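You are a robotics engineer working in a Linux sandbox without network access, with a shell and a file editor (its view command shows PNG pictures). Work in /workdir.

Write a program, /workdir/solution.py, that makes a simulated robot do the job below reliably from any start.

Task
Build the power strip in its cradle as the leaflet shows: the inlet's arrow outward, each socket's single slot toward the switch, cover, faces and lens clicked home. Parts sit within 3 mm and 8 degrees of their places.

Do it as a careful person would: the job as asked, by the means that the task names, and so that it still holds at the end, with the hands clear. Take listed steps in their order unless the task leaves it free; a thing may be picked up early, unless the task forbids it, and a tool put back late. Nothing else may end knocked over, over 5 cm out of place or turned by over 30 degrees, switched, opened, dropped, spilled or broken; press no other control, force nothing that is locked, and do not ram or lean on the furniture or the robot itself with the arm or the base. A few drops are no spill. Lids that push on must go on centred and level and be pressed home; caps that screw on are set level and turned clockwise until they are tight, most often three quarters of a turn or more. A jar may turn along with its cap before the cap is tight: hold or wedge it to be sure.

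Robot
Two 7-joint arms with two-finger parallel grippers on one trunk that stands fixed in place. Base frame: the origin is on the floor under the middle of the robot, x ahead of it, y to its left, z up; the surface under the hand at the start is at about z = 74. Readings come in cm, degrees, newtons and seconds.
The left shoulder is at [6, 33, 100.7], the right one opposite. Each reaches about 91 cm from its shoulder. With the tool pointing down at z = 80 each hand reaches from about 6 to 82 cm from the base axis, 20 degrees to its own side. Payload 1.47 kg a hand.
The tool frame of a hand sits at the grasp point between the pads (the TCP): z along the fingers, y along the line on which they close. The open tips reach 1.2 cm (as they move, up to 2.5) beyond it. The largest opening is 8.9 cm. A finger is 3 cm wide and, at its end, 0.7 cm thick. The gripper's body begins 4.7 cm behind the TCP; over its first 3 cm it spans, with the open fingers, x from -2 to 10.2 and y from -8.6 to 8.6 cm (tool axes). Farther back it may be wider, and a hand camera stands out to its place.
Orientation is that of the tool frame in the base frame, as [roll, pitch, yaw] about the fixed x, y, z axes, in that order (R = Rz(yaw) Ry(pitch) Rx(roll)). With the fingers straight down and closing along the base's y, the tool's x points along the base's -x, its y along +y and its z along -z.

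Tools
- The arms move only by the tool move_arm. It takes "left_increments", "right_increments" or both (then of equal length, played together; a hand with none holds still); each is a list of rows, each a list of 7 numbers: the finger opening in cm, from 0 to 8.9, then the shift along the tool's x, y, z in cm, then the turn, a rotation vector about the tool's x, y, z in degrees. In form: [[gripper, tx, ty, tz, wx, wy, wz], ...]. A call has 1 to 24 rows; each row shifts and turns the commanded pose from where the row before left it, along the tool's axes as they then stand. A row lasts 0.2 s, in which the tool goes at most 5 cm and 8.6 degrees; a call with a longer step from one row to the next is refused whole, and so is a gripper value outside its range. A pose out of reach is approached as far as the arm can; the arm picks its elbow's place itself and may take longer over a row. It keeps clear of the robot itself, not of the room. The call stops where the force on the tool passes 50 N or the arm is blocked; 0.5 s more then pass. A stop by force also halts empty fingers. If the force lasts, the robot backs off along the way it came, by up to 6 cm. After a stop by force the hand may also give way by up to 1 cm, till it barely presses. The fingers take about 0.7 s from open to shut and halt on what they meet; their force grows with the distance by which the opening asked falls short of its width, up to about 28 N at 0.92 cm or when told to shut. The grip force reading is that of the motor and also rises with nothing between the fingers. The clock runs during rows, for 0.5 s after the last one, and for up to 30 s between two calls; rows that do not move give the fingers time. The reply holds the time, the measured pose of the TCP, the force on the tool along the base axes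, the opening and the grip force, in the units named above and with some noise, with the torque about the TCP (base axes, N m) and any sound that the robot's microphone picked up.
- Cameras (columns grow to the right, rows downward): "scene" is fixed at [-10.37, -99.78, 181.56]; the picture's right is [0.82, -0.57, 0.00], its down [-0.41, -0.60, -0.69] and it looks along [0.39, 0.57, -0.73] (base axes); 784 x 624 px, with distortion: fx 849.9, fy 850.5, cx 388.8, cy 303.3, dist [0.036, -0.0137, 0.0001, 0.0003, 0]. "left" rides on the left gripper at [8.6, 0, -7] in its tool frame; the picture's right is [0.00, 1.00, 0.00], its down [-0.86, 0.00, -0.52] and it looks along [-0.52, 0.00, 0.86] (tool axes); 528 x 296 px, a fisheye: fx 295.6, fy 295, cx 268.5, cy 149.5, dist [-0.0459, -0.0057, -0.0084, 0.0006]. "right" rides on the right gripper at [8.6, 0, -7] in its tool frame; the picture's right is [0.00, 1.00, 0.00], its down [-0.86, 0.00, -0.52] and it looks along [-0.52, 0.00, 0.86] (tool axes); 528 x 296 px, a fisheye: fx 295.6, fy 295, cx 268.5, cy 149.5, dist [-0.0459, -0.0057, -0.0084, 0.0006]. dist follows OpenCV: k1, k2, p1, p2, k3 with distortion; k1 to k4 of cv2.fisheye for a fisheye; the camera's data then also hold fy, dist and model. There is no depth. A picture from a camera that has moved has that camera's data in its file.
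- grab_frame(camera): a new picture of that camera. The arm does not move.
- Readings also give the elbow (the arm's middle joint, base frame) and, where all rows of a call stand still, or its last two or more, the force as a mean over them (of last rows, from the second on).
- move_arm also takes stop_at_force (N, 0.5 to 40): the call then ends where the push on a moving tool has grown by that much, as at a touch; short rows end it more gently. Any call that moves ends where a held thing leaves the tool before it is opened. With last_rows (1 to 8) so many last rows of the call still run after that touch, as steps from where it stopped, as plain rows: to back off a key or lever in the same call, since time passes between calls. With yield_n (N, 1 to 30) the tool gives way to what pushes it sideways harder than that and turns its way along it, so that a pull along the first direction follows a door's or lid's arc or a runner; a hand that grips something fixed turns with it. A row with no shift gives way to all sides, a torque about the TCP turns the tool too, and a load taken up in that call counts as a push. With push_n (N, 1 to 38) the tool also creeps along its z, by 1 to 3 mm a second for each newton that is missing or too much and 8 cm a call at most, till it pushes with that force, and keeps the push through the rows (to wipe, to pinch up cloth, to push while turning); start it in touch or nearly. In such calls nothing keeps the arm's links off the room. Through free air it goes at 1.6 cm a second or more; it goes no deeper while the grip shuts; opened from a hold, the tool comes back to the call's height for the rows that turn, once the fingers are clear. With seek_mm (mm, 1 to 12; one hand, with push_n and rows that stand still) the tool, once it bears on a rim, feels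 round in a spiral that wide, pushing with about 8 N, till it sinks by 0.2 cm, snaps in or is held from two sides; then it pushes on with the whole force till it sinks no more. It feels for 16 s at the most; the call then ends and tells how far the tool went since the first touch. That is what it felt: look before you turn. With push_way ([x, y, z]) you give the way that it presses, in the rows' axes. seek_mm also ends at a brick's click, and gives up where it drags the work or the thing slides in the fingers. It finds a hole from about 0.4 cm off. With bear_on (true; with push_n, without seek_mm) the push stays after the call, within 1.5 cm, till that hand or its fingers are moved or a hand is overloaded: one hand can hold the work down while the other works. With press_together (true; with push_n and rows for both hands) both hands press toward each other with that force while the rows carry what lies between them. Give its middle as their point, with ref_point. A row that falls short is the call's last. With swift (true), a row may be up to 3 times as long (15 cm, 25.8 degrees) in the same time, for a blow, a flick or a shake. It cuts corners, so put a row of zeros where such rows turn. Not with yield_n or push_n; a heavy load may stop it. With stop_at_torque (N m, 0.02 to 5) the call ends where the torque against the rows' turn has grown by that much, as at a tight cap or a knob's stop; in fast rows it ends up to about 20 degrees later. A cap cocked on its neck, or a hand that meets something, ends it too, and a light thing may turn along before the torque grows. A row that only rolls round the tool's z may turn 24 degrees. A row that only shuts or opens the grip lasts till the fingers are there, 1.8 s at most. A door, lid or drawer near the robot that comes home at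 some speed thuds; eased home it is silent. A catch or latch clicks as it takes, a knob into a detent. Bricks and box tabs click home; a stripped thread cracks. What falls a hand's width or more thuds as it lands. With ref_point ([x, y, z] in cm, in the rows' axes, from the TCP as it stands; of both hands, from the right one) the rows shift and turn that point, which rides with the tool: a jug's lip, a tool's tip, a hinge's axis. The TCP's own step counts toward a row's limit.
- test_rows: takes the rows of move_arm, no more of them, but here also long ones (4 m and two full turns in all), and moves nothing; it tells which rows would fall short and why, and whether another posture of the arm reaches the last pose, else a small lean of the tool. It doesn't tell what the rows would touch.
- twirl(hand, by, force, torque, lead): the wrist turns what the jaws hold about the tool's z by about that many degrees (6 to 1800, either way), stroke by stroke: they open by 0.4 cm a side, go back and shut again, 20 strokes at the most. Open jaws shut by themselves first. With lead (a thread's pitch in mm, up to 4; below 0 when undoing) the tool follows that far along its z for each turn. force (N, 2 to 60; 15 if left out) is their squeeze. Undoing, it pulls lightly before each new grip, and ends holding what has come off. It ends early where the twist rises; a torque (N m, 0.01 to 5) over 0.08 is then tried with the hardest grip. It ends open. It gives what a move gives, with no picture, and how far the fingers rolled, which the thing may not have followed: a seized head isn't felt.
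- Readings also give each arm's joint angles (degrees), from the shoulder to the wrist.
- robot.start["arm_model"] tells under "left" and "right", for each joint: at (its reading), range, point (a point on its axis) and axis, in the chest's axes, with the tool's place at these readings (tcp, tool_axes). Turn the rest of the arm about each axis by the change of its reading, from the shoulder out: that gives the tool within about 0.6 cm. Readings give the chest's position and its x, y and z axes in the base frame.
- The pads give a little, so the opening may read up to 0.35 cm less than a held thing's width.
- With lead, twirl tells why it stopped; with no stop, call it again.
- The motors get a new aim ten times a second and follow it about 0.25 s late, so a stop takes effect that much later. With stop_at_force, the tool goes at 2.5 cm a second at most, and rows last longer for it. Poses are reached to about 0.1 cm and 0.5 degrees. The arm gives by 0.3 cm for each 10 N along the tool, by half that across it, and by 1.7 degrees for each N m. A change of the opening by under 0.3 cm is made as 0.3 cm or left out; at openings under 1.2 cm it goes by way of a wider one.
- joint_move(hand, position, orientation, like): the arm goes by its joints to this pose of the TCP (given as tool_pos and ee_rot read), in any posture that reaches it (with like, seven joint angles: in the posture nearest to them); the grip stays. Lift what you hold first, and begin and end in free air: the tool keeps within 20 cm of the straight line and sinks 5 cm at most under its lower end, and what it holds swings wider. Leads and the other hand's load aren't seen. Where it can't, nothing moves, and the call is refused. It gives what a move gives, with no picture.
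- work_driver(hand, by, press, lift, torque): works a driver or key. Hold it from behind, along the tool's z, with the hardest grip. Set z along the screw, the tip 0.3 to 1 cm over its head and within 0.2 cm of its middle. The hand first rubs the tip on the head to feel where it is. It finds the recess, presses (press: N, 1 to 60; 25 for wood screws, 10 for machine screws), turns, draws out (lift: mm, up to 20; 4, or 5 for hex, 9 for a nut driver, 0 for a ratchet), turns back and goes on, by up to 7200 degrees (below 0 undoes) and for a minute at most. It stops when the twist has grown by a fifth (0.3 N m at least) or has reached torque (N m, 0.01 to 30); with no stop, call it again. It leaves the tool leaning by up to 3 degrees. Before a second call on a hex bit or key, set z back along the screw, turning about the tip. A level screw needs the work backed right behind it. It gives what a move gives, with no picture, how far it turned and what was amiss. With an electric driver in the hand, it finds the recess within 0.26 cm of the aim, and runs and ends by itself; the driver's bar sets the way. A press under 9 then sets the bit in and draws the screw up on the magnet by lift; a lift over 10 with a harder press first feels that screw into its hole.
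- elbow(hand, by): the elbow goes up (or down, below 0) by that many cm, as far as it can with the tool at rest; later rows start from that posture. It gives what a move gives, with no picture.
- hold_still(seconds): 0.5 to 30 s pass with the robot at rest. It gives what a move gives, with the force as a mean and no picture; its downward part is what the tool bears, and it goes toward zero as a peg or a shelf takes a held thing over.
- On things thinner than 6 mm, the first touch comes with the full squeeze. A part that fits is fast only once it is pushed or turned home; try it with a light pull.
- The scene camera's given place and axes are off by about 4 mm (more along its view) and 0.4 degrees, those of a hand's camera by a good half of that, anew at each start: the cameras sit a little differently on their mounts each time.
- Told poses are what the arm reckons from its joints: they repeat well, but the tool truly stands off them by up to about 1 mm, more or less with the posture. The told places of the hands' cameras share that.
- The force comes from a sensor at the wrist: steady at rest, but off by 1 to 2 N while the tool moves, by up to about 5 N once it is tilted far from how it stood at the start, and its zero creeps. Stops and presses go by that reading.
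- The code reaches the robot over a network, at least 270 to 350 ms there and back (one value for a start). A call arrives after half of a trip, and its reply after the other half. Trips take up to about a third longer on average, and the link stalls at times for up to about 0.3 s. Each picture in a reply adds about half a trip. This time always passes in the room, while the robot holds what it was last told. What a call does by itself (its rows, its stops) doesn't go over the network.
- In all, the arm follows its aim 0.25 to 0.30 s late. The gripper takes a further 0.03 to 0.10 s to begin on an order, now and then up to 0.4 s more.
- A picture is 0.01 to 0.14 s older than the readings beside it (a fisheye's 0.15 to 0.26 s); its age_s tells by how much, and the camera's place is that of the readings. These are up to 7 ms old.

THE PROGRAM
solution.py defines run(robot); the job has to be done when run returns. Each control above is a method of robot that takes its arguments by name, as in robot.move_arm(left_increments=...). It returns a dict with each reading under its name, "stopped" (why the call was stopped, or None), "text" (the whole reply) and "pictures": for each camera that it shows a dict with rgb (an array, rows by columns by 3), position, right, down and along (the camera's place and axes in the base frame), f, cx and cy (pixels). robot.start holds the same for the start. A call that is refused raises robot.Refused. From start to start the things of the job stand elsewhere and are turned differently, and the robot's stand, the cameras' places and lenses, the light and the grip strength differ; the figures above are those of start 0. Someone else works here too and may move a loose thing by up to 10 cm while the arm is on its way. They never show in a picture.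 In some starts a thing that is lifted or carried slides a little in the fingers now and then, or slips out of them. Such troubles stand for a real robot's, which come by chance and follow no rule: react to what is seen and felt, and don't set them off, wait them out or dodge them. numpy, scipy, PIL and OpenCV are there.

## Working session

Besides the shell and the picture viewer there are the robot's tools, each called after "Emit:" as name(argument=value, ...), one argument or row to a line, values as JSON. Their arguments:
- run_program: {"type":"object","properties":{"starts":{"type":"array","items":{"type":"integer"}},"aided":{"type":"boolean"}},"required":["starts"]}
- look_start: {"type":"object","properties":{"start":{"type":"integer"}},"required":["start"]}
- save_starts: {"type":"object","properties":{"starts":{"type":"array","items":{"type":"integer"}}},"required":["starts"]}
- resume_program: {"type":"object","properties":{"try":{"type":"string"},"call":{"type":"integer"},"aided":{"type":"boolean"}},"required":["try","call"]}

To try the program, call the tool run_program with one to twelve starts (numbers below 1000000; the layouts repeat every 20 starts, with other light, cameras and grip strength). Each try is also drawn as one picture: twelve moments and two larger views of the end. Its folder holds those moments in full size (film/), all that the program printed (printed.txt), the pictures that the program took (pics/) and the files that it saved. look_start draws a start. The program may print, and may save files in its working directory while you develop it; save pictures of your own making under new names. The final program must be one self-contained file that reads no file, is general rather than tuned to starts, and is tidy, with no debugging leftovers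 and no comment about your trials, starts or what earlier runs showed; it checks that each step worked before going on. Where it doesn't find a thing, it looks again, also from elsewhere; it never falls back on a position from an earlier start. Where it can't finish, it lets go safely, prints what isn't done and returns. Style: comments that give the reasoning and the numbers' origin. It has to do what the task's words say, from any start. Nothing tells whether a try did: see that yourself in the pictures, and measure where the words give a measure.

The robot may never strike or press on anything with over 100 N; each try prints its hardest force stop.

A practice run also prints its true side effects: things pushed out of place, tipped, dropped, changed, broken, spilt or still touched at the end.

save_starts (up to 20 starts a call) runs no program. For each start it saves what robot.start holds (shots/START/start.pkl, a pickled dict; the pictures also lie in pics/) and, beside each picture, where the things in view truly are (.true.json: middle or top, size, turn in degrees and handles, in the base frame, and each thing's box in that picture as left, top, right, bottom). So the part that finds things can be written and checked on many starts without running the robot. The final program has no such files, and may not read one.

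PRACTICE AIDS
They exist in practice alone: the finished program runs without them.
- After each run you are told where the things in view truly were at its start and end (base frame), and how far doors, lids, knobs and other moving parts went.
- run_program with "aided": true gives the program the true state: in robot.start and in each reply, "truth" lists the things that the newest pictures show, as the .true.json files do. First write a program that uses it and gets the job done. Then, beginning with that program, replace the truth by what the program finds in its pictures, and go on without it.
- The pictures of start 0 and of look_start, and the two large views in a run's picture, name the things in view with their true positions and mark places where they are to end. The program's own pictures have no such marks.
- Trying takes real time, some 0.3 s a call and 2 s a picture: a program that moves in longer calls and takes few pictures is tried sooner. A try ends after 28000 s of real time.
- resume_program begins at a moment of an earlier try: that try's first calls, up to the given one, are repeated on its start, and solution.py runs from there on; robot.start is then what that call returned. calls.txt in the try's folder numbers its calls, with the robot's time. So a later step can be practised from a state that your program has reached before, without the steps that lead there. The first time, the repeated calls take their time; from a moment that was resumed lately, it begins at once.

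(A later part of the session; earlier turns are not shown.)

```bash
cd /workdir; cat src/h_plan.py dev/hook.py
```

```text
# --------------------------------------------------------------------------------------------------
# Choosing a hand and a grasp
# --------------------------------------------------------------------------------------------------

# A way to end a move: with this grasp (the tool's pose in the part's frame) the part can be brought to goal.
Ending = collections.namedtuple("Ending", "cost arm grasp width goal action")
Plan = collections.namedtuple("Plan", Ending._fields + ("thing", "opening"))
RELEASE = 0.7  # how much the fingers open to let go
STEEP = 63.0  # the most that the hand can lean with its tips on the table and its body clear of it
MIDDLE = np.array([45.0, 0.0])  # between the shoulders, where both hands reach well


def grasp_pose(kind, grip, flip, lean):
    """The tool's pose in the part's frame, with the part in the middle of the piece of pad that reaches it."""
    angle, width, height, along = grip
    side, tilt = (1 if lean >= 0 else -1), np.radians(max(abs(lean), 0.01))
    half = min(kind.shape.high[2] - height, 2.5) / 2
    middle = (min(half / np.tan(tilt), 3 / np.cos(tilt) - half * np.tan(tilt)) - half * np.tan(tilt)) / 2
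    return (shift(along) @ turn(z=angle + flip) @ shift(side * middle, 0, height) @ turn(y=180 + lean)
            @ shift(1.5 * side, 0, -tip_reach(width)))


def lowest(shape, pose):
    return apply(pose, np.vstack(shape.solids))[:, 2].min()


class Planner(Hands):
    def __init__(self, robot):
        super().__init__(robot)
        self.tried = []  # the plans begun in the present step

    def shunned(self, alike):
        """The cost of trying yet again what has been tried twice."""
        return 2.0 * max(0, sum(map(alike, self.tried)) - 1)

    def shunned_grasp(self, arm, grasp):
        return self.shunned(lambda old: old.arm is arm and np.allclose(old.grasp, grasp))

    def hand_room(self, arm, T, opening, thing=None):
        """The room round the hand at T and on its way down to there; below zero if it cannot be there."""
        if not (arm.kinematics.reaches(T) and arm.kinematics.reaches(shift(z=CLEAR) @ T)):
            return -1.0
        return self.bench.room(hand_shape(round(opening, 1)), T, [thing])

    def free_spots(self, near, kind):
        """Places on bare table, 4 cm apart, the nearest first."""
        spots = Bench.SPOTS[::8, ::8][self.bench.spaces()[::8, ::8] > 3.5 + kind.long]
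        return np.insert(spots[np.argsort(norm(spots - near[:2], axis=1))], 2, self.bench.level, axis=1)

    def insertions(self, kind, target):
        """The endings that put the part in its place."""
        found, leans = [], (0, 8, -8, 16, -16)
        for lean, arm, (n, grip), flip in itertools.product(leans, self.arms, enumerate(kind.grips), (0, 180)):
            grasp = grasp_pose(kind, grip, flip, lean)
            goals = [target @ turn(z=360 * i / kind.turns) for i in range(kind.turns)]
            goals = [g for g in goals if self.hand_room(arm, g @ grasp, grip[1] + RELEASE) > 0.03]
            if goals:
                # The more the camera faces away from the shoulder, the freer the wrist.
                goal = max(goals, key=lambda g: abs(wrap(heading(g @ grasp) - arm.kinematics.azimuth(g))))
                cost = 0.2 * abs(lean) + 0.3 * n * (kind is not LENS) + 0.5 * (arm is not self.working)
                found.append(Ending(cost + self.shunned_grasp(arm, grasp), arm, grasp, grip[1], goal, "insert"))
        return found

    def tippings(self, kind):
        """The endings that turn a toppled part by a quarter toward its feet.

        It is taken with the hand leaning back, and set down with the hand leaning steeply forward. The
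        pad's lower corner is put 0.25 cm short of the side that comes down, so that it stays off the
        table. A pad leaning back far would miss a small part, which therefore falls the last 14 degrees.
        """
        found = []
        for arm, (angle, width, height, _) in itertools.product(self.arms, kind.grips):
            length = kind.size[angle // 90 % 2]
            lean = -25 if length > 2.5 else -13
            corner = shift(length / 2 - 0.25, 0, min(height, 0.4) + 3 * np.sin(np.radians(-lean)))
            grasp = turn(z=angle) @ corner @ turn(y=180 + lean) @ shift(1.5, 0, -tip_reach(width))
            for spot, around in itertools.product(self.free_spots(MIDDLE, kind)[:80], (90, 270, 120, 240)):
                goal = tool_pose((0, 0, 0), arm.kinematics.azimuth(shift(*spot)) + around, STEEP) @ inv(grasp)
                goal = shift(*spot - (*apply(goal, kind.middle)[:2], lowest(kind.shape, goal))) @ goal
                if self.hand_room(arm, goal @ grasp, width + RELEASE) > 1.0 and self.bench.clear_for(kind, goal):
                    found.append(Ending(0.0, arm, grasp, width, goal, "tip"))
                    break
        return found

    def taker(self, giver, rail, insertions):
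        """How the other hand can take the rail out of the giver's fingers to its place, or None."""
        for ending in sorted(insertions, key=lambda e: e.cost):
            for pose in (rail, rail @ turn(z=180)):
                T = pose @ ending.grasp
                if (ending.arm is not giver.arm and self.hand_room(ending.arm, T, 2.2) > 1.0
                        and gap(hand_shape(2.2), T, hand_shape(giver.width), giver.goal @ giver.grasp) > 1.0):
                    return Plan(*ending, Thing(RAIL, pose), 2.2)
        return None

    def handovers(self, kind, insertions):
        """The endings for a rail that lies flat: no hand can both get it off the table and stand it up.

        One hand takes it near an end and rolls over till it is on edge, with the wrist out to its own
        side, high enough for the hand's 8.6 cm of half width to clear the strip.
        """
        found = []
        for arm in self.arms:
            grasp = grasp_pose(kind, (0, kind.size[1], 0.1, 7.5 * arm.side), 90 + 90 * arm.side, 0)
            for spot in self.free_spots(MIDDLE, kind)[:40]:
                level = tool_pose(spot + (7.5, 0, 16), 180)
                rolled = [level @ turn(x=-arm.side * a) for a in (0, 40, 80, 90)]
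                ending = Ending(0.0, arm, grasp, kind.size[1], rolled[-1] @ inv(grasp), "hand over")
                if (all(self.hand_room(arm, T, OPEN) > 1.5 for T in rolled[:-1])
                        and self.taker(ending, ending.goal @ kind.lie, insertions)):
                    found.append(ending)
                    break
        return found

    def pick_plan(self, thing, ending):
        """The ending with the way to take the thing up for it, or None."""
        for spare, cost in ((1.8, 0.0), (0.9, 1.0)):
            opening = ending.width + spare
            room = self.hand_room(ending.arm, thing.pose @ ending.grasp, opening, thing)
            if room > 0.1 and thing.kind.stray:  # as the fingers shut they reach deeper, and must catch nothing else
                room = min(room, self.hand_room(ending.arm, thing.pose @ ending.grasp, ending.width, thing))
            if room > 0.1:
                return Plan(ending.cost + cost + 4 * max(0.0, 0.6 - room), *ending[1:], thing, opening)
        return None

    def direct_plan(self, thing, endings, limit=np.inf):
        """The cheapest way to carry the thing straight to one of the endings, or None."""
        best = None
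        for ending in sorted(endings, key=lambda e: e.cost):
            plan = ending.cost < limit and self.pick_plan(thing, ending)
            if plan and plan.cost < limit:
                best, limit = plan, plan.cost
        return best

    def any_picks(self, thing):
        """The six easiest ways to take the thing up at all.

        In a tight place a small one may be taken askew (it then turns between the pads), by one edge of
        the pads, or by its top.
        """
        kind, picks, small = thing.kind, [], thing.kind.small
        # How far the tips go below its top, and what that costs. A stray's top may be a mere corner.
        depths = {2.0: 0, 1.3: 0.6, 0.8: 2.5, 0.5: 4} if kind.stray else {2.0: 0, 0.75: 1} if small else {2.0: 0}
        ways = [(0.1 * abs(lean) + 0.15 * abs(skew) + 2 * abs(aside) + depths[depth], lean, skew, aside, depth)
                for lean in (0, 10, -10, 20, -20, 30, -30, 40, 50) for skew in (0, 20, -20, 40, -40)[:1 + 4 * small]
                for aside in (0, 1, -1)[:1 + 2 * (small and abs(lean) < 20)] for depth in depths]
        for cost, lean, skew, aside, depth in sorted(ways):
            for arm, grip, flip in itertools.product(self.arms, kind.grips + kind.spare_grips, (0, 180)):
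                angle, width, height, along = grip
                height = min(max(0.25, kind.size[2] - depth), height if depth == 2.0 else np.inf)
                grasp = grasp_pose(kind, (angle + skew, width, height, along), flip, lean)
                grasp = shift(*apply(turn(z=angle + skew), (aside, 0, 0))) @ grasp
                width = width * np.cos(np.radians(skew)) + kind.size[angle // 90 % 2] * abs(np.sin(np.radians(skew)))
                edgewise = kind.stray and angle and np.abs(kind.lie[0, :3]).max() < 0.9  # the pads would meet edges
                total = cost + 3 * edgewise + self.shunned_grasp(arm, grasp)
                picks += filter(None, [self.pick_plan(thing, Ending(total, arm, grasp, width, None, "set down"))])
            if sum(p.cost < cost + 3.5 for p in picks) > 3:
                break
        return sorted(picks, key=lambda p: p.cost)[:6]

    def relay_plan(self, thing, endings=None):
        """A way to set the thing down on a free place (from which it can go on to the endings), or None."""
        kind, picks = thing.kind, self.any_picks(thing)
        for spot in self.free_spots(MIDDLE, kind)[:(120 if endings is None else 40) * bool(picks and endings != [])]:
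            for pick, angle in itertools.product(picks, (0, 45, -45, 90, -90, 180)):
                swept = pick.arm.kinematics.azimuth(shift(*spot)) - pick.arm.kinematics.azimuth(thing.pose)
                goal = shift(*spot) @ turn(z=heading(thing.pose) + angle + swept * kind.small)
                if (self.bench.clear_for(kind, goal, thing)
                        and self.hand_room(pick.arm, goal @ pick.grasp, pick.width + RELEASE, thing) > 0.8):
                    was, thing.pose = thing.pose, goal
                    onward = endings is None or self.direct_plan(thing, endings, min(e.cost for e in endings) + 1.3)
                    thing.pose = was
                    if onward:
                        return pick._replace(goal=goal)
        return None

    def neighbours(self, thing):
        """The loose parts that leave a finger no room beside the thing, the nearest first."""
        gaps = {t: gap(t.kind.shape, t.pose, thing.kind.shape, thing.pose) for t in self.bench.things
                if t.loose and t.kind.grips and t is not thing}
        return sorted((t for t in gaps if gaps[t] < 2.0), key=gaps.get)

    def plan(self, part, insertions):
        """The next move toward getting one part of this kind into its place. Toppled ones come first."""
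        things = self.bench.loose(part)
        kind = next((t.kind for t in things if t.kind is not part), part)
        things = [t for t in things if t.kind is kind]
        if kind.stray:
            endings = None
        elif kind is part:
            endings = insertions
        else:
            endings = self.handovers(kind, insertions) if part is RAIL else self.tippings(kind)
        direct = filter(None, (self.direct_plan(t, endings or []) for t in things))
        relays = filter(None, itertools.chain((self.relay_plan(t, endings) for t in things),
                                              (self.relay_plan(n) for t in things for n in self.neighbours(t))))
        plan = min(direct, key=lambda p: p.cost + self.shunned(lambda old: norm(old.thing.middle - p.thing.middle) < 2),
                   default=None) or next(relays, None)
        if plan is None:  # perhaps it was seen wrongly: it will be looked for anew
            self.bench.things = [t for t in self.bench.things if t not in things]
            self.last_seen[part] = things[0].middle
            raise Trouble(f"no hand can get at the {kind.name}")
        self.tried.append(plan)
        return plan


import pickle, time, traceback
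np.set_printoptions(precision=2, suppress=True, linewidth=220)
DEV = dict(n=0, t0=time.time(), calls=0, robot=None, log=[])
_print = print
def print(*a, flush=True):
    with open('log.txt', 'a') as f: _print(*a, file=f)
def dbg(*a):
    print('[%d]' % DEV['calls'], *[round(float(x), 2) if isinstance(x, (float, np.floating)) else x for x in a], flush=True)
def dbg_move(arm, rows, options):
    off = np.r_[(arm.pose - arm.aim)[:3, 3], untwist(arm.pose @ inv(arm.aim))[3:]]
    extra = {k: v for k, v in arm.reply.items() if not k.startswith(('left', 'right', 'chest', 'stopped in')) and k not in ('truth', 'text', 'time_s', 'stopped', 'pictures')}
    print('    .%d' % DEV['calls'], arm.hand[0], len(rows), options or '', arm.pose[:3, 3], 'off', off, 'F', arm.force, 'w', arm.width, 'J', arm.joints[[2, 3, 6]].round(), (arm.reply['stopped'] or '').replace('the force on the tool changed by as much as was asked; the commanded pose now lies on the row\'s line, as far along as the tool got','F'), extra or '', flush=True)
def _draw(view, sets, tag, labels=()):
    k = 2
    im = cv2.resize((255 * (view.rgb / 255.) ** .7).astype(np.uint8), None, fx=k, fy=k, interpolation=cv2.INTER_CUBIC)
    for n, uv in enumerate(sets):
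        for u in uv: cv2.circle(im, tuple(int(round(a * 16)) for a in (u + .5) * k - .5), 7, (255, 0, 255) if n == 0 or labels else (0, 255, 0), -1, cv2.LINE_AA, 4)
        if labels and len(uv): cv2.putText(im, labels[n], tuple(int(a) for a in uv.min(0) * k), 0, .45, (255, 255, 0), 1)
    cv2.imwrite('v%03d_%s.jpg' % (DEV['calls'], tag), im[..., ::-1], [cv2.IMWRITE_JPEG_QUALITY, 88])
def kind_id(k): return k.name if k.part is k else k.part.name if k.stray else '%s %d' % (k.name, k.part.toppled.index(k))
ALL_KINDS = {kind_id(k): k for p in list(globals().values()) if isinstance(p, Kind) for k in [p] + p.toppled}
def _keep(tag, view, things, **more):
    d = {k: v for k, v in view.data.items() if k != 'rgb'}
    d['png'] = cv2.imencode('.png', view.rgb)[1]
    rec = dict(tag=tag, call=DEV['calls'], pic=d, hand=view.arm.hand, lens=view.arm.lens.copy(), mount=view.arm.mount, width=view.arm.width,
               things=[(kind_id(t.kind), t.pose @ (t.kind.lie if t.kind.stray else np.eye(4)), t.loose, t.seen_from) for t in things], truth=DEV.get('truth'), expect=DEV.get('expect'), **more)
    with open('log.pkl', 'ab') as f: pickle.dump(rec, f)
def dbg_view(tag, view, things):
    _draw(view, [seen_edges(view, t.kind.shape, inv(view.pose) @ t.pose)[2] for t in things], tag, [t.kind.name.split()[-1][:5] + kind_id(t.kind)[-1] * (t.kind.part is not t.kind) for t in things])
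    _keep(tag, view, things)
def dbg_terms(tag, view, terms, x):
    _draw(view, [seen_edges(v, s, p(x))[2] for v, s, p in terms], tag)
    job = DEV['job']
    _keep(tag, view, job.bench.things, load=view.arm.load and (kind_id(view.arm.load[0].kind), view.arm.load[1]))
def dbg_find(*a): pass
def dbg_tries(tries, views):
    if len(views) > 1: dbg('IDENTIFY', len(views), ['%s %.0f: %.0f' % (kind_id(t.kind), heading(t.pose), s) for s, t in sorted(tries, key=lambda p: -p[0])[:3]])
def dbg_things(things):
    for t in things: dbg('  thing', t.kind.name, t.middle, heading(t.pose), t.seen_from, t.loose)
class _Robot:
    def __init__(s, r): s._r = r; s.start = r.start; s.Refused = r.Refused
    def __getattr__(s, n):
        f = getattr(s._r, n)
        def g(**k):
            DEV['calls'] += 1
            r = f(**k)
            if 'truth' in r and n == 'grab_frame': DEV['truth'] = r['truth']
            return r
        return g
import io, base64
class _P(pickle.Pickler):
    def persistent_id(s, o):
        if isinstance(o, _Robot): return 'robot'
        if isinstance(o, Kind): return 'kind:' + kind_id(o)
        if o is DEV['robot'].Refused: return 'refused'
        if isinstance(o, type) and o.__module__ == Job.__module__: return 'cls:' + o.__name__
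class _U(pickle.Unpickler):
    def persistent_load(s, i):
        if i == 'robot': return DEV['robot']
        if i[:4] == 'cls:': return globals()[i[4:]]
        if i == 'refused': return DEV['robot'].Refused
        return ALL_KINDS[i[5:]]
def dbg_state(job):
    with open('state%04d.pkl' % DEV['calls'], 'wb') as f: _P(f).dump(job.__dict__)
    dbg('STATE step', job.done, 'time', max(a.reply['time_s'] for a in job.arms))
RESUME = None
_run = run
_init = Job.__init__
def _init2(self, robot):
    DEV['job'] = self; DEV['robot'] = robot
    if RESUME:
        import zlib
        self.__dict__.update(_U(io.BytesIO(zlib.decompress(base64.b64decode(RESUME[1])))).load()); DEV['calls'] = RESUME[0]
    else: _init(self, robot)
Job.__init__ = _init2
def run(robot):
    try: _run(_Robot(robot))
    except Exception: print(traceback.format_exc())
    _print('real', round(time.time() - DEV['t0']), 'cpu', round(time.process_time()), 'steps', DEV['job'].done, [l.strip()[:70] for l in open('log.txt') if 'TROUBLE' in l or 'Not done' in l or 'Error' in l][:0])

# ---- test of righting: lay parts over on purpose before their step
DEV_TOPPLE = ()
_fit = Job.fit_part
def _lay(job, thing, angle):
    k = copy.copy(thing.kind); k.grips = [(angle, k.size[1 - angle // 90 % 2], max(.25, k.size[2] - 2), 0)]
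    E = job.tippings(k)
    for _ in range(4):
        p = job.direct_plan(thing, E) or job.relay_plan(thing, E)
        thing = job.look_closely(p); p = job.pick_plan(thing, Ending(*p[:6]))
        job.pick(p); job.set_down(p.arm, p.goal)
        if p.action == 'tip': return p.goal
        thing = Thing(thing.kind, p.goal); job.bench.things.append(thing)
def _verdict(job, part):
    if DEV.get('expect') is not None:
        E = DEV['expect']; t = min(job.bench.loose(part), key=lambda t: norm(t.middle - E[:3, 3])); P = t.pose @ t.kind.lie
        err = min(norm(untwist(inv(P) @ E @ turn(z=360 * i / part.turns))[3:]) for i in range(part.turns))
        dbg('VERDICT', part.name, kind_id(t.kind), 'RIGHT' if err < 35 else 'WRONG', round(err), [(u['centre'], u['yaw'], u['tilt']) for u in DEV.get('truth') or [] if norm(np.array(u['centre']) - t.middle) < 1.5])
_set = Job.set_down
def _set2(job, arm, goal):
    DEV['expect'] = goal @ arm.load[0].kind.lie; _set(job, arm, goal)
Job.set_down = _set2
def _drop_rail(job, n):
    p = job.plan(RAIL, job.insertions(RAIL, job.strip @ STEPS[1][1])); thing = job.look_closely(p); p = job.pick_plan(thing, Ending(*p[:6])); job.pick(p); arm = p.arm
    for spot in job.free_spots(np.array([42., -20.]), RAIL):
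        goal = shift(*spot) @ turn(z=heading(thing.pose) + n % 5 * 20)
        if job.bench.clear_for(RAIL, goal) and job.hand_room(arm, goal @ p.grasp, 5) > 1: break
    job.travel(arm, goal @ p.grasp); arm.go(between(arm.aim, shift(z=3) @ goal @ p.grasp @ turn(x=15 * (n % 2 * 2 - 1)))); arm.load = None; arm.grip(5); arm.go(between(arm.aim, shift(z=7) @ goal @ p.grasp)); job.last_seen[RAIL] = goal[:3, 3]
def _stock(job, part):
    job.resolve_doubts()
    while len(job.bench.all_of(part)) < part.count: job.search(part, job.last_seen[part])
    _verdict(job, part)
def _fit2(job, part, place):
    n = DEV.setdefault('seed', int(abs(job.strip[0, 3]) * 100)) + job.done
    if job.done in DEV_TOPPLE and (part.toppled) and DEV.get('toppled') != job.done:
        DEV['toppled'] = job.done
        try:
            if part is RAIL: _drop_rail(job, n)
            else:
                things = sorted(job.bench.loose(part), key=lambda t: -norm(t.middle[:2] - MIDDLE)); _lay(job, things[0], n % 4 * 90 * (part is not LENS)); _stock(job, part)
                t = [t for t in job.bench.loose(part) if t.kind is not part]
                if t and (n % 3 == 2 or part in (FACE, LENS) and n % 2) and part is not SWITCH: _lay(job, t[0], 180); _stock(job, part)
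                for _ in range(8):
                    if all(t.kind is part for t in job.bench.loose(part)): break
                    p = job.plan(part, []); dbg('PLAN', kind_id(p.thing.kind), p.action, p.arm.hand, p.thing.middle); t = job.look_closely(p); p = t and job.pick_plan(t, Ending(*p[:6]))
                    if p:
                        job.pick(p); job.set_down(p.arm, p.goal)
                        if p.action == 'set down': job.bench.things.append(Thing(t.kind, p.goal))
                    _stock(job, part)
        except Exception:
            print('DEV', traceback.format_exc())
            if job.working.load: job.put_aside(job.working)
    DEV['expect'] = None
    if DEV_NOFIT and job.done > 2: return
    return _fit(job, part, place)
DEV_NOFIT = False
Job.fit_part = _fit2

# ---- simulated slips: open the fingers late in the carry
DEV_DROP = None   # function (seed, step) -> rows before the end, or None
DEV_RECORD = False
_play = Arm.play
_insert = Job.insert
def _insert2(job, plan):
    seed = DEV.setdefault('seed', int(abs(job.strip[0, 3]) * 1000 + abs(job.strip[1, 3]) * 1000))
    DEV['drop'] = None
    if DEV_DROP and DEV.get('dropped') != job.done:
        DEV['drop'] = DEV_DROP(np.random.default_rng([seed, job.done]), job.done, seed); DEV['dropped'] = job.done; DEV['goal'] = plan.goal
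    return _insert(job, plan)
Job.insert = _insert2
def _play2(arm, poses, **options):
    k = DEV.get('drop')
    if k is None or not arm.load or options or norm((poses[-1] @ arm.load[1] - DEV['goal'])[:2, 3]) > .5: return _play(arm, poses, **options)
    DEV['drop'] = None
    if len(poses) > 24: _play(arm, poses[:-12]); poses = poses[-12:]
    steps = [untwist(inv(a) @ b) for a, b in zip([arm.aim] + poses, poses)]
    wide = arm.width + 1.0
    rows = [[float(v) for v in (arm.opening if i < len(steps) - 1 - k else wide, *s)] for i, s in enumerate(steps)]
    arm.read(arm.robot.move_arm(**{arm.hand + '_increments': rows})); arm.aim = arm.pose; arm.opening = wide
    (thing, held), arm.load = arm.load, None
    dbg('DROPPED', thing.kind.name, k, (arm.pose @ held)[:3, 3]); DEV['lost'] = thing.kind.part, (arm.pose @ held)[:3, 3]
    raise Slip(thing.kind, (arm.pose @ held)[:3, 3])
Arm.play = _play2
_look_at = Hands.look_at
class _Lost(BaseException): pass
_search = Hands.search
def _search2(job, kind, near):
    DEV['looks'] = 0
    try: return _search(job, kind, near)
    finally: DEV['looks'] = None
def _look_at2(job, point, distance, yaws, leans):
    if DEV_RECORD and DEV.get('looks') is not None and distance >= 30:
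        DEV['looks'] += 1
        if DEV['looks'] > 3 and DEV.get('lost'):
            kind, where = DEV['lost']; p = np.array([where[0], where[1], job.bench.level + 2]); dbg_state(job)
            for d, yaw, leans in [(26, 180, (DOWN, 15)), (26, 90, (DOWN, 15))] + [(20, y, (5, 20)) for y in (45, 135, 225, 315)]:
                v = _look_at(job, p, d, [yaw], leans)
                if v: _keep('stray', v, job.bench.things, kind=kind.name, where=where); _draw(v, [], 'stray')
            dbg('LOST', kind.name, where, [(u['name'], u['centre'], u['yaw'], u['tilt']) for u in DEV.get('truth') or [] if u.get('tilt', 0) > 3])
            raise _Lost()
    return _look_at(job, point, distance, yaws, leans)
Hands.search = _search2; Hands.look_at = _look_at2
_run2 = run
def run(robot):
    try: _run2(robot)
    except _Lost: _print('LOST', DEV['job'].done, DEV['lost'][0].name, [l.split('DROPPED ')[1][:16] for l in open('log.txt') if 'DROPPED' in l])
```

```bash
cd /workdir; grep -n "TROUBLE\|STATE\|DROPPED" runs/025_start14/log.txt | head -20; awk '/STATE step 1 /,0' runs/025_start14/log.txt | cut -c1-230 | head -70
```

```text
82:[72] STATE step 0 time 149.2
104:[87] STATE step 1 time 186.1
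130:[105] STATE step 2 time 232.3
148:[119] TROUBLE the rail slipped out of the fingers 
209:[214] TROUBLE no rail was found 
276:[315] TROUBLE no rail was found 
339:[412] TROUBLE no rail was found 
399:[506] TROUBLE no rail was found 
460:[601] TROUBLE no rail was found 
523:[698] TROUBLE no rail was found 
584:[793] TROUBLE no rail was found 
[87] STATE step 1 time 186.1
[87] PLAN rail insert right [ 56.96 -54.76  75.27] yaw 11.01 lean -0.0 0.4 2.2 [ 44.89 -13.49  75.07]
    .88 r 1  [46.8  -8.54 83.61] off [ 0.05 -0.02  0.04  0.07  0.11 -0.02] F [-0.2 -0.1  0.1] w 2.16 J [  7. 126. -58.]  
    .89 r 24  [ 52.27 -39.55  86.92] off [0.14 0.08 0.01 0.16 0.22 0.19] F [0.1 0.2 0.1] w 2.16 J [-18. 126.  74.]  
    .90 r 12  [ 55.02 -55.16  88.48] off [ 0.22  0.02 -0.08  0.16  0.23 -0.11] F [-0.3  0.2 -0.1] w 2.16 J [-34. 108. 135.]  
[91] close rail [ 56.96 -54.72  75.27] 11.03 0.87
    .92 r 22 {'stop_at_force': 6.0} [ 54.82 -55.04  77.92] off [0.02 0.1  0.06 0.06 0.22 0.07] F [-0.1 -0.1  0.1] w 2.16 J [-29. 112. 130.]  
[93] bottom [ 0.04 -0.02 -0.  ] -0.16 0.83
    .94 r 1  [ 54.8  -55.04  77.91] off [-0.02  0.   -0.01  0.06  0.22  0.07] F [-0.1 -0.1 -0.1] w 0.39 J [-29. 112. 130.]  
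[94] held 0.39 [-0.02 -0.12  0.05  0.1  -0.2   0.23]
    .95 r 3  [ 54.79 -55.05  84.5 ] off [-0.03 -0.01 -0.04  0.06  0.22  0.07] F [-0.3  0.  -0.7] w 0.39 J [-33. 110. 133.]  
    .96 r 24  [ 42.47 -27.55  84.7 ] off [-0.1  -0.05  0.18 -0.01 -0.01  0.28] F [-0.4  0.1 -0.7] w 0.39 J [-34. 148.  64.]  
    .97 r 23  [ 44.74 -11.33  84.72] off [-0.16 -0.06  0.21  0.2   0.1   0.19] F [-0.2 -0.1 -0.9] w 0.39 J [-23. 132. -64.]  
    .98 r 10 {'stop_at_force': 6.0} [ 44.91 -11.24  80.47] off [ 0.01  0.03 -0.09  0.2   0.2   0.19] F [-0.3  0.  -0.5] w 0.39 J [-27. 133. -69.]  
[99] load [-0.01 -0.04 -0.   -0.01  0.03 -0.07 -0.  ] 0.68 [ 0.02 -0.04  0.09 -0.01  1.32 -0.06  0.  ] 0.71 across 0.07
[99] strip [0.04 0.   0.07] 0.74
    .100 r 10 {'stop_at_force': 6.0} [ 44.99 -11.23  78.68] off [ 0.02  0.03  0.92 -0.27  0.09 -0.01] F [-0.5  0.2 -0.4] w 0.39 J [-26. 133. -70.] stopped in row 10 (right hand): F 
[100] touch rail [0.02 0.03 0.12] [-0.27  0.09 -0.01] [-0.5  0.2 -0.4]
    .101 r 12 {'stop_at_force': 16.5} [ 44.98 -11.25  78.68] off [-0.01 -0.02  1.78  0.03  0.29 -0.01] F [-0.5 -0.2  0.1] w 0.39 J [-26. 133. -70.] stopped in row 6 (right hand): F 
[101] pressed rail [-0.01 -0.02  0.12] [ 0.03  0.29 -0.01] [-0.5 -0.2  0.1]
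[101] seated rail right [ 0.01  0.01 -0.12  0.29  0.03  0.01] [0. 0.] -0.0
    .102 r 1  [ 45.   -11.23  78.67] off [ 0.01  0.   -0.01  0.03  0.19 -0.01] F [-0.6 -0.2  0.1] w 1.09 J [-26. 133. -70.]  
    .103 r 2  [ 44.94 -11.26  82.65] off [-0.05 -0.03 -0.03  0.03  0.19  0.09] F [-0.1 -0.1 -0.4] w 1.09 J [-27. 132. -66.]  
    .104 r 1  [ 44.97 -11.24  82.64] off [ 0.03  0.02 -0.01  0.03  0.29 -0.01] F [-0.1 -0.1 -0.4] w 8.88 J [-27. 132. -66.]  
[105] strip [ 0.05 -0.02  0.05] 0.73
[105] after [-0.01  0.01  0.   -0.03 -0.16 -0.02] 0.04 0.86
[105] STATE step 2 time 232.3
[105] PLAN rail insert right [ 56.33 -51.    75.27] yaw 10.91 lean -0.0 0.4 2.2 [ 48.69 -13.49  75.07]
    .106 r 1  [ 44.96 -11.22  83.62] off [ 0.02  0.04  0.05  0.13  0.19 -0.01] F [0.  0.2 0. ] w 2.16 J [-28. 132. -65.]  
    .107 r 24  [ 51.61 -39.62  86.97] off [ 0.15 -0.03 -0.14  0.28  0.38  0.18] F [-0.1 -0.2 -0.3] w 2.16 J [-55. 127.  78.]  
    .108 r 10  [ 54.4  -51.38  88.3 ] off [ 0.24  0.03 -0.26  0.28  0.16  0.19] F [-0.3 -0.1 -0.2] w 2.16 J [-63. 112. 127.]  
[109] elbow [ 23.2  20.9 -48.1 112.5  19.1  55.1 134.5] [ 0.01 -0.01  0.01] None
[110] close rail [ 56.23 -50.96  75.27] 11.07 0.86
    .111 r 22 {'stop_at_force': 6.0} [ 54.01 -51.39  77.9 ] off [-0.06 -0.01  0.04  0.28  0.16  0.13] F [-0.2 -0.1 -0.3] w 2.16 J [-40. 117. 127.]  
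[112] bottom [ 0.01 -0.01 -0.  ] -0.03 0.81
    .113 r 1  [ 54.   -51.4   77.92] off [-0.01 -0.01  0.02  0.28  0.16  0.13] F [-0.2 -0.2  0. ] w 0.39 J [-40. 117. 127.]  
[113] held 0.39 [-0.08 -0.    0.06  0.3  -0.1   0.16]
    .114 r 3  [ 54.   -51.41  84.56] off [-0.01 -0.02  0.03  0.28  0.16  0.13] F [-0.6  0.1 -0.5] w 0.39 J [-46. 115. 132.]  
    .115 r 24  [ 50.17 -23.01  84.65] off [-0.09  0.03  0.12  0.13  0.31  0.24] F [-0.2 -0.2 -0.7] w 0.39 J [-15. 130.  -3.]  
    .116 r 10  [ 48.63 -11.23  84.72] off [-0.07 -0.02  0.2   0.3   0.4   0.09] F [-0.4 -0.1 -0.2] w 0.39 J [ -2. 124. -64.]  
    .117 r 10 {'stop_at_force': 6.0} [ 48.69 -11.12  80.59] off [-0.01  0.09  0.02  0.1  -0.   -0.02] F [-0.3 -0.1 -0.5] w 0.39 J [ -5. 126. -65.]  
[118] load [ 0.01 -0.04  0.   -0.01 -0.   -0.01 -0.  ] 0.77 [-0.12 -0.04  0.12 -0.01  0.8  -0.01  0.  ] 0.87 across -0.01
[118] strip [ 0.03 -0.    0.06] 0.69
    .119 r 10 {'stop_at_force': 6.0} [ 48.73 -11.04  79.57] off [-0.04  0.02  1.68  0.3   0.39  0.03] F [-0.5 -0.2  0.1] w 0.0 J [ -5. 125. -64.] stopped in row 7 (right hand): F 
[119] TROUBLE the rail slipped out of the fingers 
Trying again: the rail slipped out of the fingers
    .121 r 2  [ 48.74 -11.09  82.34] off [ 0.01 -0.05 -0.    0.   -0.1   0.  ] F [-0.6  0.1 -0.2] w 8.88 J [ -5. 125. -64.]  
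    .122 r 16  [ 44.91 -13.58 101.58] off [-0.05 -0.01  0.02 -0.08 -0.3   0.25] F [-0.6  0.1 -0.2] w 8.88 J [ 18. 145.  39.]  
    .124 r 2  [ 36.93 -13.61 101.5 ] off [-0.03 -0.04 -0.06 -0.08 -0.4   0.35] F [-0.1  0.   0.1] w 8.88 J [ 18. 154.  42.]  
    .126 r 4  [ 52.92 -13.43 101.63] off [-0.04  0.14  0.07 -0.17 -0.2   0.2 ] F [-0.5  0.1  0. ] w 8.88 J [ 17. 132.  38.]  
    .128 r 2  [ 46.43 -10.19 101.57] off [ 0.14 -0.08  0.01 -0.17 -0.2   0.2 ] F [-0.3  0.  -0.1] w 8.88 J [ 22. 139.  45.]  
    .130 r 6  [ 46.22 -30.15 101.48] off [-0.07 -0.04 -0.08  0.09 -0.3   0.25] F [-0.5  0.   0. ] w 8.88 J [ -6. 153.  13.]  
    .132 r 9  [ 28.71  -8.23 101.53] off [-0.02  0.01 -0.03 -0.22 -0.22  0.15] F [-0.3 -0.3  0. ] w 8.88 J [ 46. 141.  79.]  
[133] elbow [ 56.1 -28.2   9.8 139.4 -27.8  73.2 103.6] [-0.01  0.02  0.05] None
    .135 r 10  [ 64.36  -9.93 101.75] off [0.07 0.18 0.19 0.09 0.   0.25] F [-0.6  0.5  0.1] w 8.88 J [-12. 107.  36.]  
    .137 r 11  [ 29.99 -26.98 101.4 ] off [-0.06 -0.14 -0.16  0.17 -0.3   0.31] F [-0.6 -0.1  0. ] w 8.88 J [  2. 152. 106.]  
    .139 r 11  [ 46.26   9.93 101.57] off [-0.03  0.04  0.01  0.   -0.3   0.2 ] F [-0.3 -0.2 -0.1] w 8.88 J [  6. 106.  73.]  
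    .141 r 12  [ 64.3  -30.01 101.63] off [ 0.01  0.1   0.07 -0.09 -0.1   0.05] F [-0.3  0.3  0.1] w 8.88 J [-20. 120.   5.]  
    .143 r 14  [ 28.21   9.68 101.43] off [-0.08 -0.21 -0.13  0.   -0.3   0.2 ] F [-0.5 -0.1  0. ] w 8.88 J [ 28. 122.  89.]  
    .145 r 9  [ 64.25  10.06 101.7 ] off [-0.04  0.17  0.14  0.   -0.3   0.2 ] F [-0.8  0.  -0.1] w 8.88 J [15. 72. 58.]  
    .147 r 6  [ 67.51 -10.1   97.51] off [ 0.1   0.01 -0.16  0.06 -0.   -0.02] F [-0.6  0.   0.1] w 8.88 J [ -7. 111. 103.]  
    .149 r 13  [ 46.34 -50.15 101.61] off [ 0.05 -0.04  0.05 -0.09 -0.1   0.15] F [-0.4 -0.1 -0.1] w 8.88 J [-11. 145. -38.]  
    .151 r 11  [ 69.19 -22.92  97.78] off [-0.12 -0.12  0.11  0.15 -0.2   0.03] F [-0.5  0.1 -0.2] w 8.88 J [105. 118.  66.]  
[152] elbow [-127.4  -19.3  139.5  111.7  -65.8   28.2  101.5] [ 0.11 -0.02  0.04] None
    .154 r 21  [ 29.04 -51.96 101.47] off [ 0.2  -0.01 -0.09 -0.1   0.17  0.4 ] F [-0.3  0.   0.1] w 8.88 J [127. 147. -38.]  
[155] elbow [-175.    67.3  131.2  148.4  -19.9   69.5  -53.1] [-0.01  0.06  0.06] None
    .157 r 24  [64.45  7.29 97.7 ] off [-0.13  0.23  0.03 -0.14 -0.    0.1 ] F [-0.4  0.  -0.1] w 8.88 J [137.  95.  55.]  
    .158 r 2  [67.27 10.02 97.73] off [-0.14  0.13  0.06  0.11 -0.    0.06] F [-0.7  0.1 -0.6] w 8.88 J [129.  91.  65.]  
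[159] elbow [-122.7  -35.4  157.    87.   -54.8   26.4   86.6] [-0.01  0.    0.04] None
    .161 r 16  [ 64.42 -50.02 101.54] off [ 0.13  0.09 -0.02 -0.09 -0.1   0.15] F [-0.5  0.3 -0.1] w 8.88 J [130. 112. -39.]  
```

```bash
cd /workdir; cat src/a_base.py src/c_parts.py
```

```text
"""Build the power strip in its cradle, in the leaflet's order.

Everything is measured with the hand cameras. A survey from above finds the cradle and the parts by their
colours and edges; a touch gives the table's height, and the cradle serves to calibrate both cameras. Each
part is then looked at again from close by, taken, sighted together with the strip, lowered till it touches,
pressed home and checked. One that has been moved or has fallen is searched for and stood up again.
"""
import collections
import contextlib
import copy
import functools
import itertools

import cv2
import numpy as np
from scipy import ndimage
from scipy.spatial import ConvexHull
from scipy.spatial.transform import Rotation

# --------------------------------------------------------------------------------------------------
# Poses are 4 x 4 matrices; lengths are in cm and angles in degrees.
# --------------------------------------------------------------------------------------------------

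inv = np.linalg.inv
norm = np.linalg.norm


def shift(x=0.0, y=0.0, z=0.0):
    T = np.eye(4)
    T[:3, 3] = x, y, z
    return T


def turn(x=0.0, y=0.0, z=0.0):
    """The pose turned by a rotation vector."""
    T = np.eye(4)
    T[:3, :3] = cv2.Rodrigues(np.radians(np.array([x, y, z], float)))[0]
    return T


def twist(v):
    """Six numbers (shift, rotation vector) as a pose."""
    return shift(*v[:3]) @ turn(*v[3:])


def untwist(T):
    return np.r_[T[:3, 3], Rotation.from_matrix(T[:3, :3]).as_rotvec(degrees=True)]


def apply(T, points):
    return np.asarray(points, float) @ T[:3, :3].T + T[:3, 3]


def wrap(angle):
    return (angle + 180.0) % 360.0 - 180.0


def heading(T):
    """The turn about the vertical, read from the y axis, which a lean of the tool leaves level."""
    return np.degrees(np.arctan2(-T[0, 1], T[1, 1]))


def tool_pose(position, yaw, lean=0.0):
    """Fingers down. At yaw 0 the camera is on the -x side; a lean above 0 lifts it over the tips."""
    return shift(*position) @ turn(z=yaw) @ turn(y=180.0 + lean)


def lean_of(T):
    R = (turn(z=-heading(T)) @ T)[:3, :3]
    return np.degrees(np.arctan2(-R[0, 2], -R[2, 2]))


# --------------------------------------------------------------------------------------------------
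# The kit. Sizes were taken from hand-camera pictures of the parts. A part's frame has z = 0 at its
# foot and x along the finished strip, with the switch end at -x.
# --------------------------------------------------------------------------------------------------

TABLE, LIGHT, DARK, RED, AMBER, GREEN, TAKEN = 1, 2, 4, 8, 16, 32, 64  # colour classes, as bits
PITCH, SOCKETS = 5.2, (-2.6, 2.6, 7.8, 13.0)
INLET_X, SWITCH_X, LAMP_X = -14.2, -10.2, -6.8
RAIL_X, RAIL_Y = 5.01, 1.9
PLATE, FLOOR, RIM, LID = 0.75, 0.3, 1.1, 3.1  # heights of the cradle's plate, the shell's floor and rim, the cover
SIDES = (-1, 1)


def walls(sx, sy, thick, z0, z1, x=0.0):
    """Four walls round a pocket of sx by sy."""
    return ([box(thick, sy + 2 * thick, z0, z1, x + s * (sx + thick) / 2) for s in SIDES]
            + [box(sx + 2 * thick, thick, z0, z1, x, s * (sy + thick) / 2) for s in SIDES])


def patch(sx, sy, z, x=0.0, y=0.0, angle=0.0):
    """The corners of a rectangle on a level face."""
    corners = [(u * sx / 2, v * sy / 2, 0) for u, v in ((-1, -1), (1, -1), (1, 1), (-1, 1))]
    return apply(shift(x, y, z) @ turn(z=angle), corners)


class Kind:
    """One sort of thing: its edges, its coloured patches, and how it can be taken.

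    It is looked for where its telltale colours show. turns is how many ways round it looks the same.
    A grip is (turn of the hand from closing along the part's y, width between the pads, height of the
    fingertips over its foot, place along its x); spare grips serve only to bring it nearer.
    """

    def __init__(self, name, shape, paint, telltale=None, count=1, turns=2, grips=(), spare_grips=()):
        self.name, self.shape, self.paint, self.telltale = name, shape, paint, telltale or paint[0][1]
        self.count, self.turns, self.grips, self.spare_grips = count, turns, list(grips), list(spare_grips)
        self.size = shape.high - shape.low
        self.length = float(self.size.max())
        self.long, self.small = self.length > 9, self.length < 9  # each thing is under 5 cm or 10 cm and more
        self.middle = (shape.high + shape.low) / 2
        self.part, self.lie = self, np.eye(4)  # the kind that it is when upright, and that one's pose in this
        self.toppled = []  # the ways in which it may come to lie after a fall, each a kind of its own

    def lying(self, tilt, turns, angles):
        """The kind that it is when tilted so. angles are the turns of a hand that is to take it."""
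        corners = apply(tilt, np.vstack(self.shape.solids))
        low, high = corners.min(0), corners.max(0)
        lie, size = shift(*-(low + high)[:2] / 2, -low[2]) @ tilt, high - low

        def grip(angle):
            return angle, size[1 - angle // 90 % 2], max(0.1, min(size[2] / 2 - 0.1, 0.25), size[2] - 2.0), 0

        paint = [(apply(lie, corners), colour) for corners, colour in self.paint]
        kind = Kind("toppled " + self.name, self.shape.placed(lie), paint, self.telltale, turns=turns,
                    grips=[grip(a) for a in angles], spare_grips=[grip(90)] * (90 not in angles and self.small))
        kind.part, kind.lie = self, lie
        return kind

    @property
    def stray(self):
        """Whether it lies in none of the ways in which it can on a bare table."""
        return self is not self.part and self not in self.part.toppled


def cradle_kind():
    plate, mark = box(38.0, 9.2, 0, PLATE), patch(1.17, 0.77, PLATE, -10.0, -4.0)
    guides = [box(0.6, 6.8, PLATE, 1.45, s * 16.35, 0, (0.2 * (s > 0), 0.2 * (s < 0), 0, 0), 0.2) for s in SIDES]
    guides += [box(4.75, 0.55, PLATE, 1.45, s * 13.88, u * 3.125, (0, 0, 0.2 * (u > 0), 0.2 * (u < 0)), 0.2)
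               for s in SIDES for u in SIDES]
    shape = Shape([plate] + guides, [mark], step=0.3, rounding=0.08)
    return Kind("cradle", shape, [(plate, LIGHT)] + [(g, DARK | LIGHT) for g in guides] + [(mark, RED)], turns=1)


def shell_kind():
    solids = [box(31.9, 5.5, 0.05, FLOOR)] + walls(31.4, 5.0, 0.3, 0.1, RIM)
    pockets = [(2.26, 3.06, 0.82, INLET_X), (2.06, 2.66, 1.04, SWITCH_X), (1.08, 2.28, 1.4, LAMP_X)]
    for sx, sy, top, x in pockets + [(3.05, 2.66, 0.72, x) for x in SOCKETS]:
        solids += walls(sx, sy, 0.23, 0.1, top, x)
    for s in SIDES:
        solids += [box(1.22, 0.24, 0.2, 1.8, x, s * 2.37) for x in (-8.6, 5.4)]  # the cover's catches
        solids += [box(0.82, 0.19, 0.2, RIM, x, s * RAIL_Y + u * 0.345) for x in (0.0, 10.4) for u in SIDES]
        solids += [box(0.21, 0.56, 0.2, RIM, RAIL_X + u * 10.17, s * RAIL_Y) for u in SIDES]
        solids += [box(0.35, 0.35, 0.2, 1.8, u * 15.43, s * 2.34) for u in SIDES]
    return Kind("shell", Shape(solids, step=0.3, plain=[0]), [(box(32.0, 5.6, 0, RIM), LIGHT)], turns=1,
                grips=[(0, 5.6, 0.2, x) for x in (0.0, -2.0, 2.0, -4.5, 4.5)])


def cover_kind():
    body = box(32.0, 5.6, 0, LID)
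    holes = [patch(3.6, 3.2, LID, x) for x in SOCKETS]
    holes += [patch(0.92, 0.92, LID, LAMP_X), patch(2.19, 2.78, LID, SWITCH_X)]
    paint = [(body, LIGHT)] + [(h, TABLE | DARK) for h in holes]
    return Kind("cover", Shape([body], holes, step=0.3, rounding=0.3), paint, turns=1,
                grips=[(0, 5.6, 1.2, x) for x in (0.0, -2.0, 2.0, -4.5, 4.5)])


def plain_kind(name, paint, prints=(), rounding=0.0, **more):
    """A thing whose coloured solids are all there is to its shape."""
    solids = [corners for corners, _ in paint if np.ptp(corners[:, 2]) > 0]
    return Kind(name, Shape(solids, prints, step=0.3 if np.ptp(solids[0][:, 0]) > 9 else 0.12, rounding=rounding),
                paint, **more)


METAL = AMBER | DARK | GREEN  # brass mirrors the table from the side
ARROW = np.array([(-0.77, 0, 3.0), (0.65, -0.66, 3.0), (0.65, 0.66, 3.0)])
SLOTS = [patch(0.89, 0.26, 1.48, -0.79)] + [patch(0.89, 0.26, 1.48, 0.51, s * 0.75, -30 * s) for s in SIDES]
COPPER = [patch(1.2, 0.4, 1.7, x) for x in (-7.8, -2.6, 2.6, 7.8)]  # over a rail's top edge, 0.9 cm down its sides
COPPER += [patch(1.2, 0.9, s * 0.2, x, 1.25)[:, [0, 2, 1]] for x in (-7.8, -2.6, 2.6, 7.8) for s in SIDES]
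ON_REST = [shift(0, s * RAIL_Y, 0.4) for s in SIDES]

CRADLE, SHELL, COVER = cradle_kind(), shell_kind(), cover_kind()
# A rail is taken beside the shell's catch at its middle, and no deeper than the shell's rim allows.
RAIL = plain_kind("rail", [(box(20.0, 0.4, 0, 1.7), METAL)], COPPER, telltale=AMBER, count=2,
                  grips=[(0, 0.4, 0.95, x) for x in (-2.2, 2.2, -2.8, 2.8)])
REST = plain_kind("rail rest", [(box(10.0, 5.55, 0, 0.42), METAL)]
                  + [(box(1.2, 5.6, 0.42, 1.08, s * 4.4), METAL) for s in SIDES])
RACK = plain_kind("rails on their rest", REST.paint + [(apply(T, RAIL.paint[0][0]), METAL) for T in ON_REST],
                  telltale=AMBER)
INLET = plain_kind("inlet", [(box(2.2, 3.0, 0, 3.0), DARK), (ARROW, LIGHT)], [ARROW], turns=1,
                   grips=[(90, 2.2, 1.6, 0), (0, 3.0, 1.6, 0)])
SWITCH = plain_kind("switch", [(box(2.0, 2.6, 0, 4.03, 0, 0, (0.2,) * 4, 0.2), DARK), (box(1.5, 2.1, 4.03, 4.4), RED)],
                    telltale=DARK | RED, grips=[(0, 2.6, 2.2, 0), (90, 2.0, 2.4, 0)])
RESISTOR = plain_kind("resistor", [(drum(0.5, -1.0, 1.0)[:, [0, 2, 1]] + (0, 0, 0.5), RED)],
                      grips=[(90, 1.0, 0.27, 0)], spare_grips=[(0, 3.8, 0.15, 0)])
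BLOCK = plain_kind("contact block", [(box(3.0, 2.6, 0, 1.7), DARK | AMBER)]
                   + [(w, DARK) for w in walls(1.68, 2.22, 0.2, 1.7, 2.04)] + [(box(1.0, 2.68, 0.7, 1.6), METAL)],
                   telltale=DARK, count=4, grips=[(90, 3.0, 0.85, 0), (0, 2.65, 0.5, 0)])
SHUTTER = plain_kind("shutter", [(box(1.41, 2.01, 0.05, 1.2, 0, 0, (0.15,) * 4, 0.17), AMBER)], count=4,
                     grips=[(0, 2.0, 0.55, 0), (90, 1.4, 0.55, 0)])
FACE = plain_kind("socket face", [(box(4.42, 4.2, 0.63, 1.48), LIGHT), (box(3.5, 3.1, 0, 0.63), LIGHT | DARK)], SLOTS,
                  rounding=0.18, count=4, turns=1, grips=[(0, 4.2, 0.87, 0), (90, 4.4, 0.87, 0)])
LENS = plain_kind("lens", [(drum(0.755, 0.64, 1.44), GREEN), (drum(0.41, 0, 0.64), GREEN | DARK)], turns=12,
                  grips=[(a, 1.5, 0.8, 0) for a in range(0, 180, 30)])
SMALL_KINDS = (INLET, SWITCH, RESISTOR, BLOCK, SHUTTER, FACE, LENS)
# A toppled part is taken from the sides from which a lean of the hand can tip it toward its feet.
RAIL.toppled = [RAIL.lying(turn(x=90), 1, [0])]
for part in (INLET, SWITCH, BLOCK, SHUTTER, FACE, LENS):
    part.toppled = [part.lying(turn(y=-90) @ turn(z=side), 1, [0]) for side in range(0, 360 // part.turns, 90)]
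    part.toppled.append(part.lying(turn(x=180), part.turns, range(0, 360, 90)))


class Thing:
    def __init__(self, kind, pose, seen_from=0.0):
        self.kind, self.pose = kind, pose
        self.seen_from = seen_from  # how far off the camera was that told what it is; 0 if that is certain
        self.might_be = None  # the kind of part, missing and perhaps toppled, that it could be mistaken for
        self.loose = kind is not CRADLE

    @property
    def middle(self):
        return apply(self.pose, self.kind.middle)

    def moved(self, x):
        """Its pose after a shift and a turn about its middle (six numbers, base axes)."""
        return shift(*self.middle) @ twist(x) @ shift(*-self.middle) @ self.pose

    def as_stray(self):
        """A tilted part as a level thing of a kind of its own, with y the best way to close on it."""
        part, axes = self.kind, self.pose[:3, :3].T
        if part in (RESISTOR, LENS):  # square to the axis of what is round
            x, y, _ = np.cross(axes[1 if part is RESISTOR else 2], (0, 0, 1))
        else:
            x, y, _ = min(axes, key=lambda axis: abs(axis[2]))
        kind = part.lying(turn(z=np.degrees(np.arctan2(x, y))) @ self.pose, 1, [0])
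        kind.spare_grips *= part is not RESISTOR  # its leads stand out at the ends
        return Thing(kind, self.pose @ inv(kind.lie))


# --------------------------------------------------------------------------------------------------
# The hand, in the tool's frame. Sizes are the task's, filled in from the other hand's pictures.
# --------------------------------------------------------------------------------------------------

def tip_reach(width):
    """How far the tips stand beyond the TCP: they swing on 5.47 cm links (found by touch)."""
    return 2.54 - 5.47 + np.sqrt(5.47 ** 2 - (width / 2 - 0.95) ** 2)


def finger_solids(width, more=0.0):
    """Pad, rib and links of both fingers, all grown by more."""
    tip, solids = tip_reach(width), []
    for s in SIDES:
        def slab(wide, inner, outer, z):
            return [(x * (wide + more), s * (width / 2 + y), tip + z + more)
                    for x in SIDES for y in (inner - more, outer + more)]
        solids += [slab(1.5, 0, 0.68, 0) + slab(1.5, 0, 0.68, -4.5),
                   slab(1.2, 0.6, 1.3, -1.0) + slab(1.2, 0.6, 1.3, -4.5),
                   slab(1.9, 0.1, 1.6, -3.9) + slab(1.9, -0.3, 5.2 - 0.12 * width, -6.6)]
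    return [np.array(s) for s in solids]


@functools.lru_cache(None)
def finger_shape(width):
    """What the fingers hide from the camera, with a margin for its blur and its mounting."""
    return Shape(finger_solids(width, 0.15), step=0.5)


@functools.lru_cache(None)
def hand_shape(width):
    body = [box(4.0, 17.2, -9.0, -5.2), box(7.2, 11.2, -14.0, -4.7), box(3.0, 6.0, -14.0, -9.0, -5.0),
            box(7.0, 5.0, -11.0, -5.2, 6.8), box(10.0, 10.0, -30.0, -14.0)]
    return Shape(finger_solids(width) + body, step=0.4)
```

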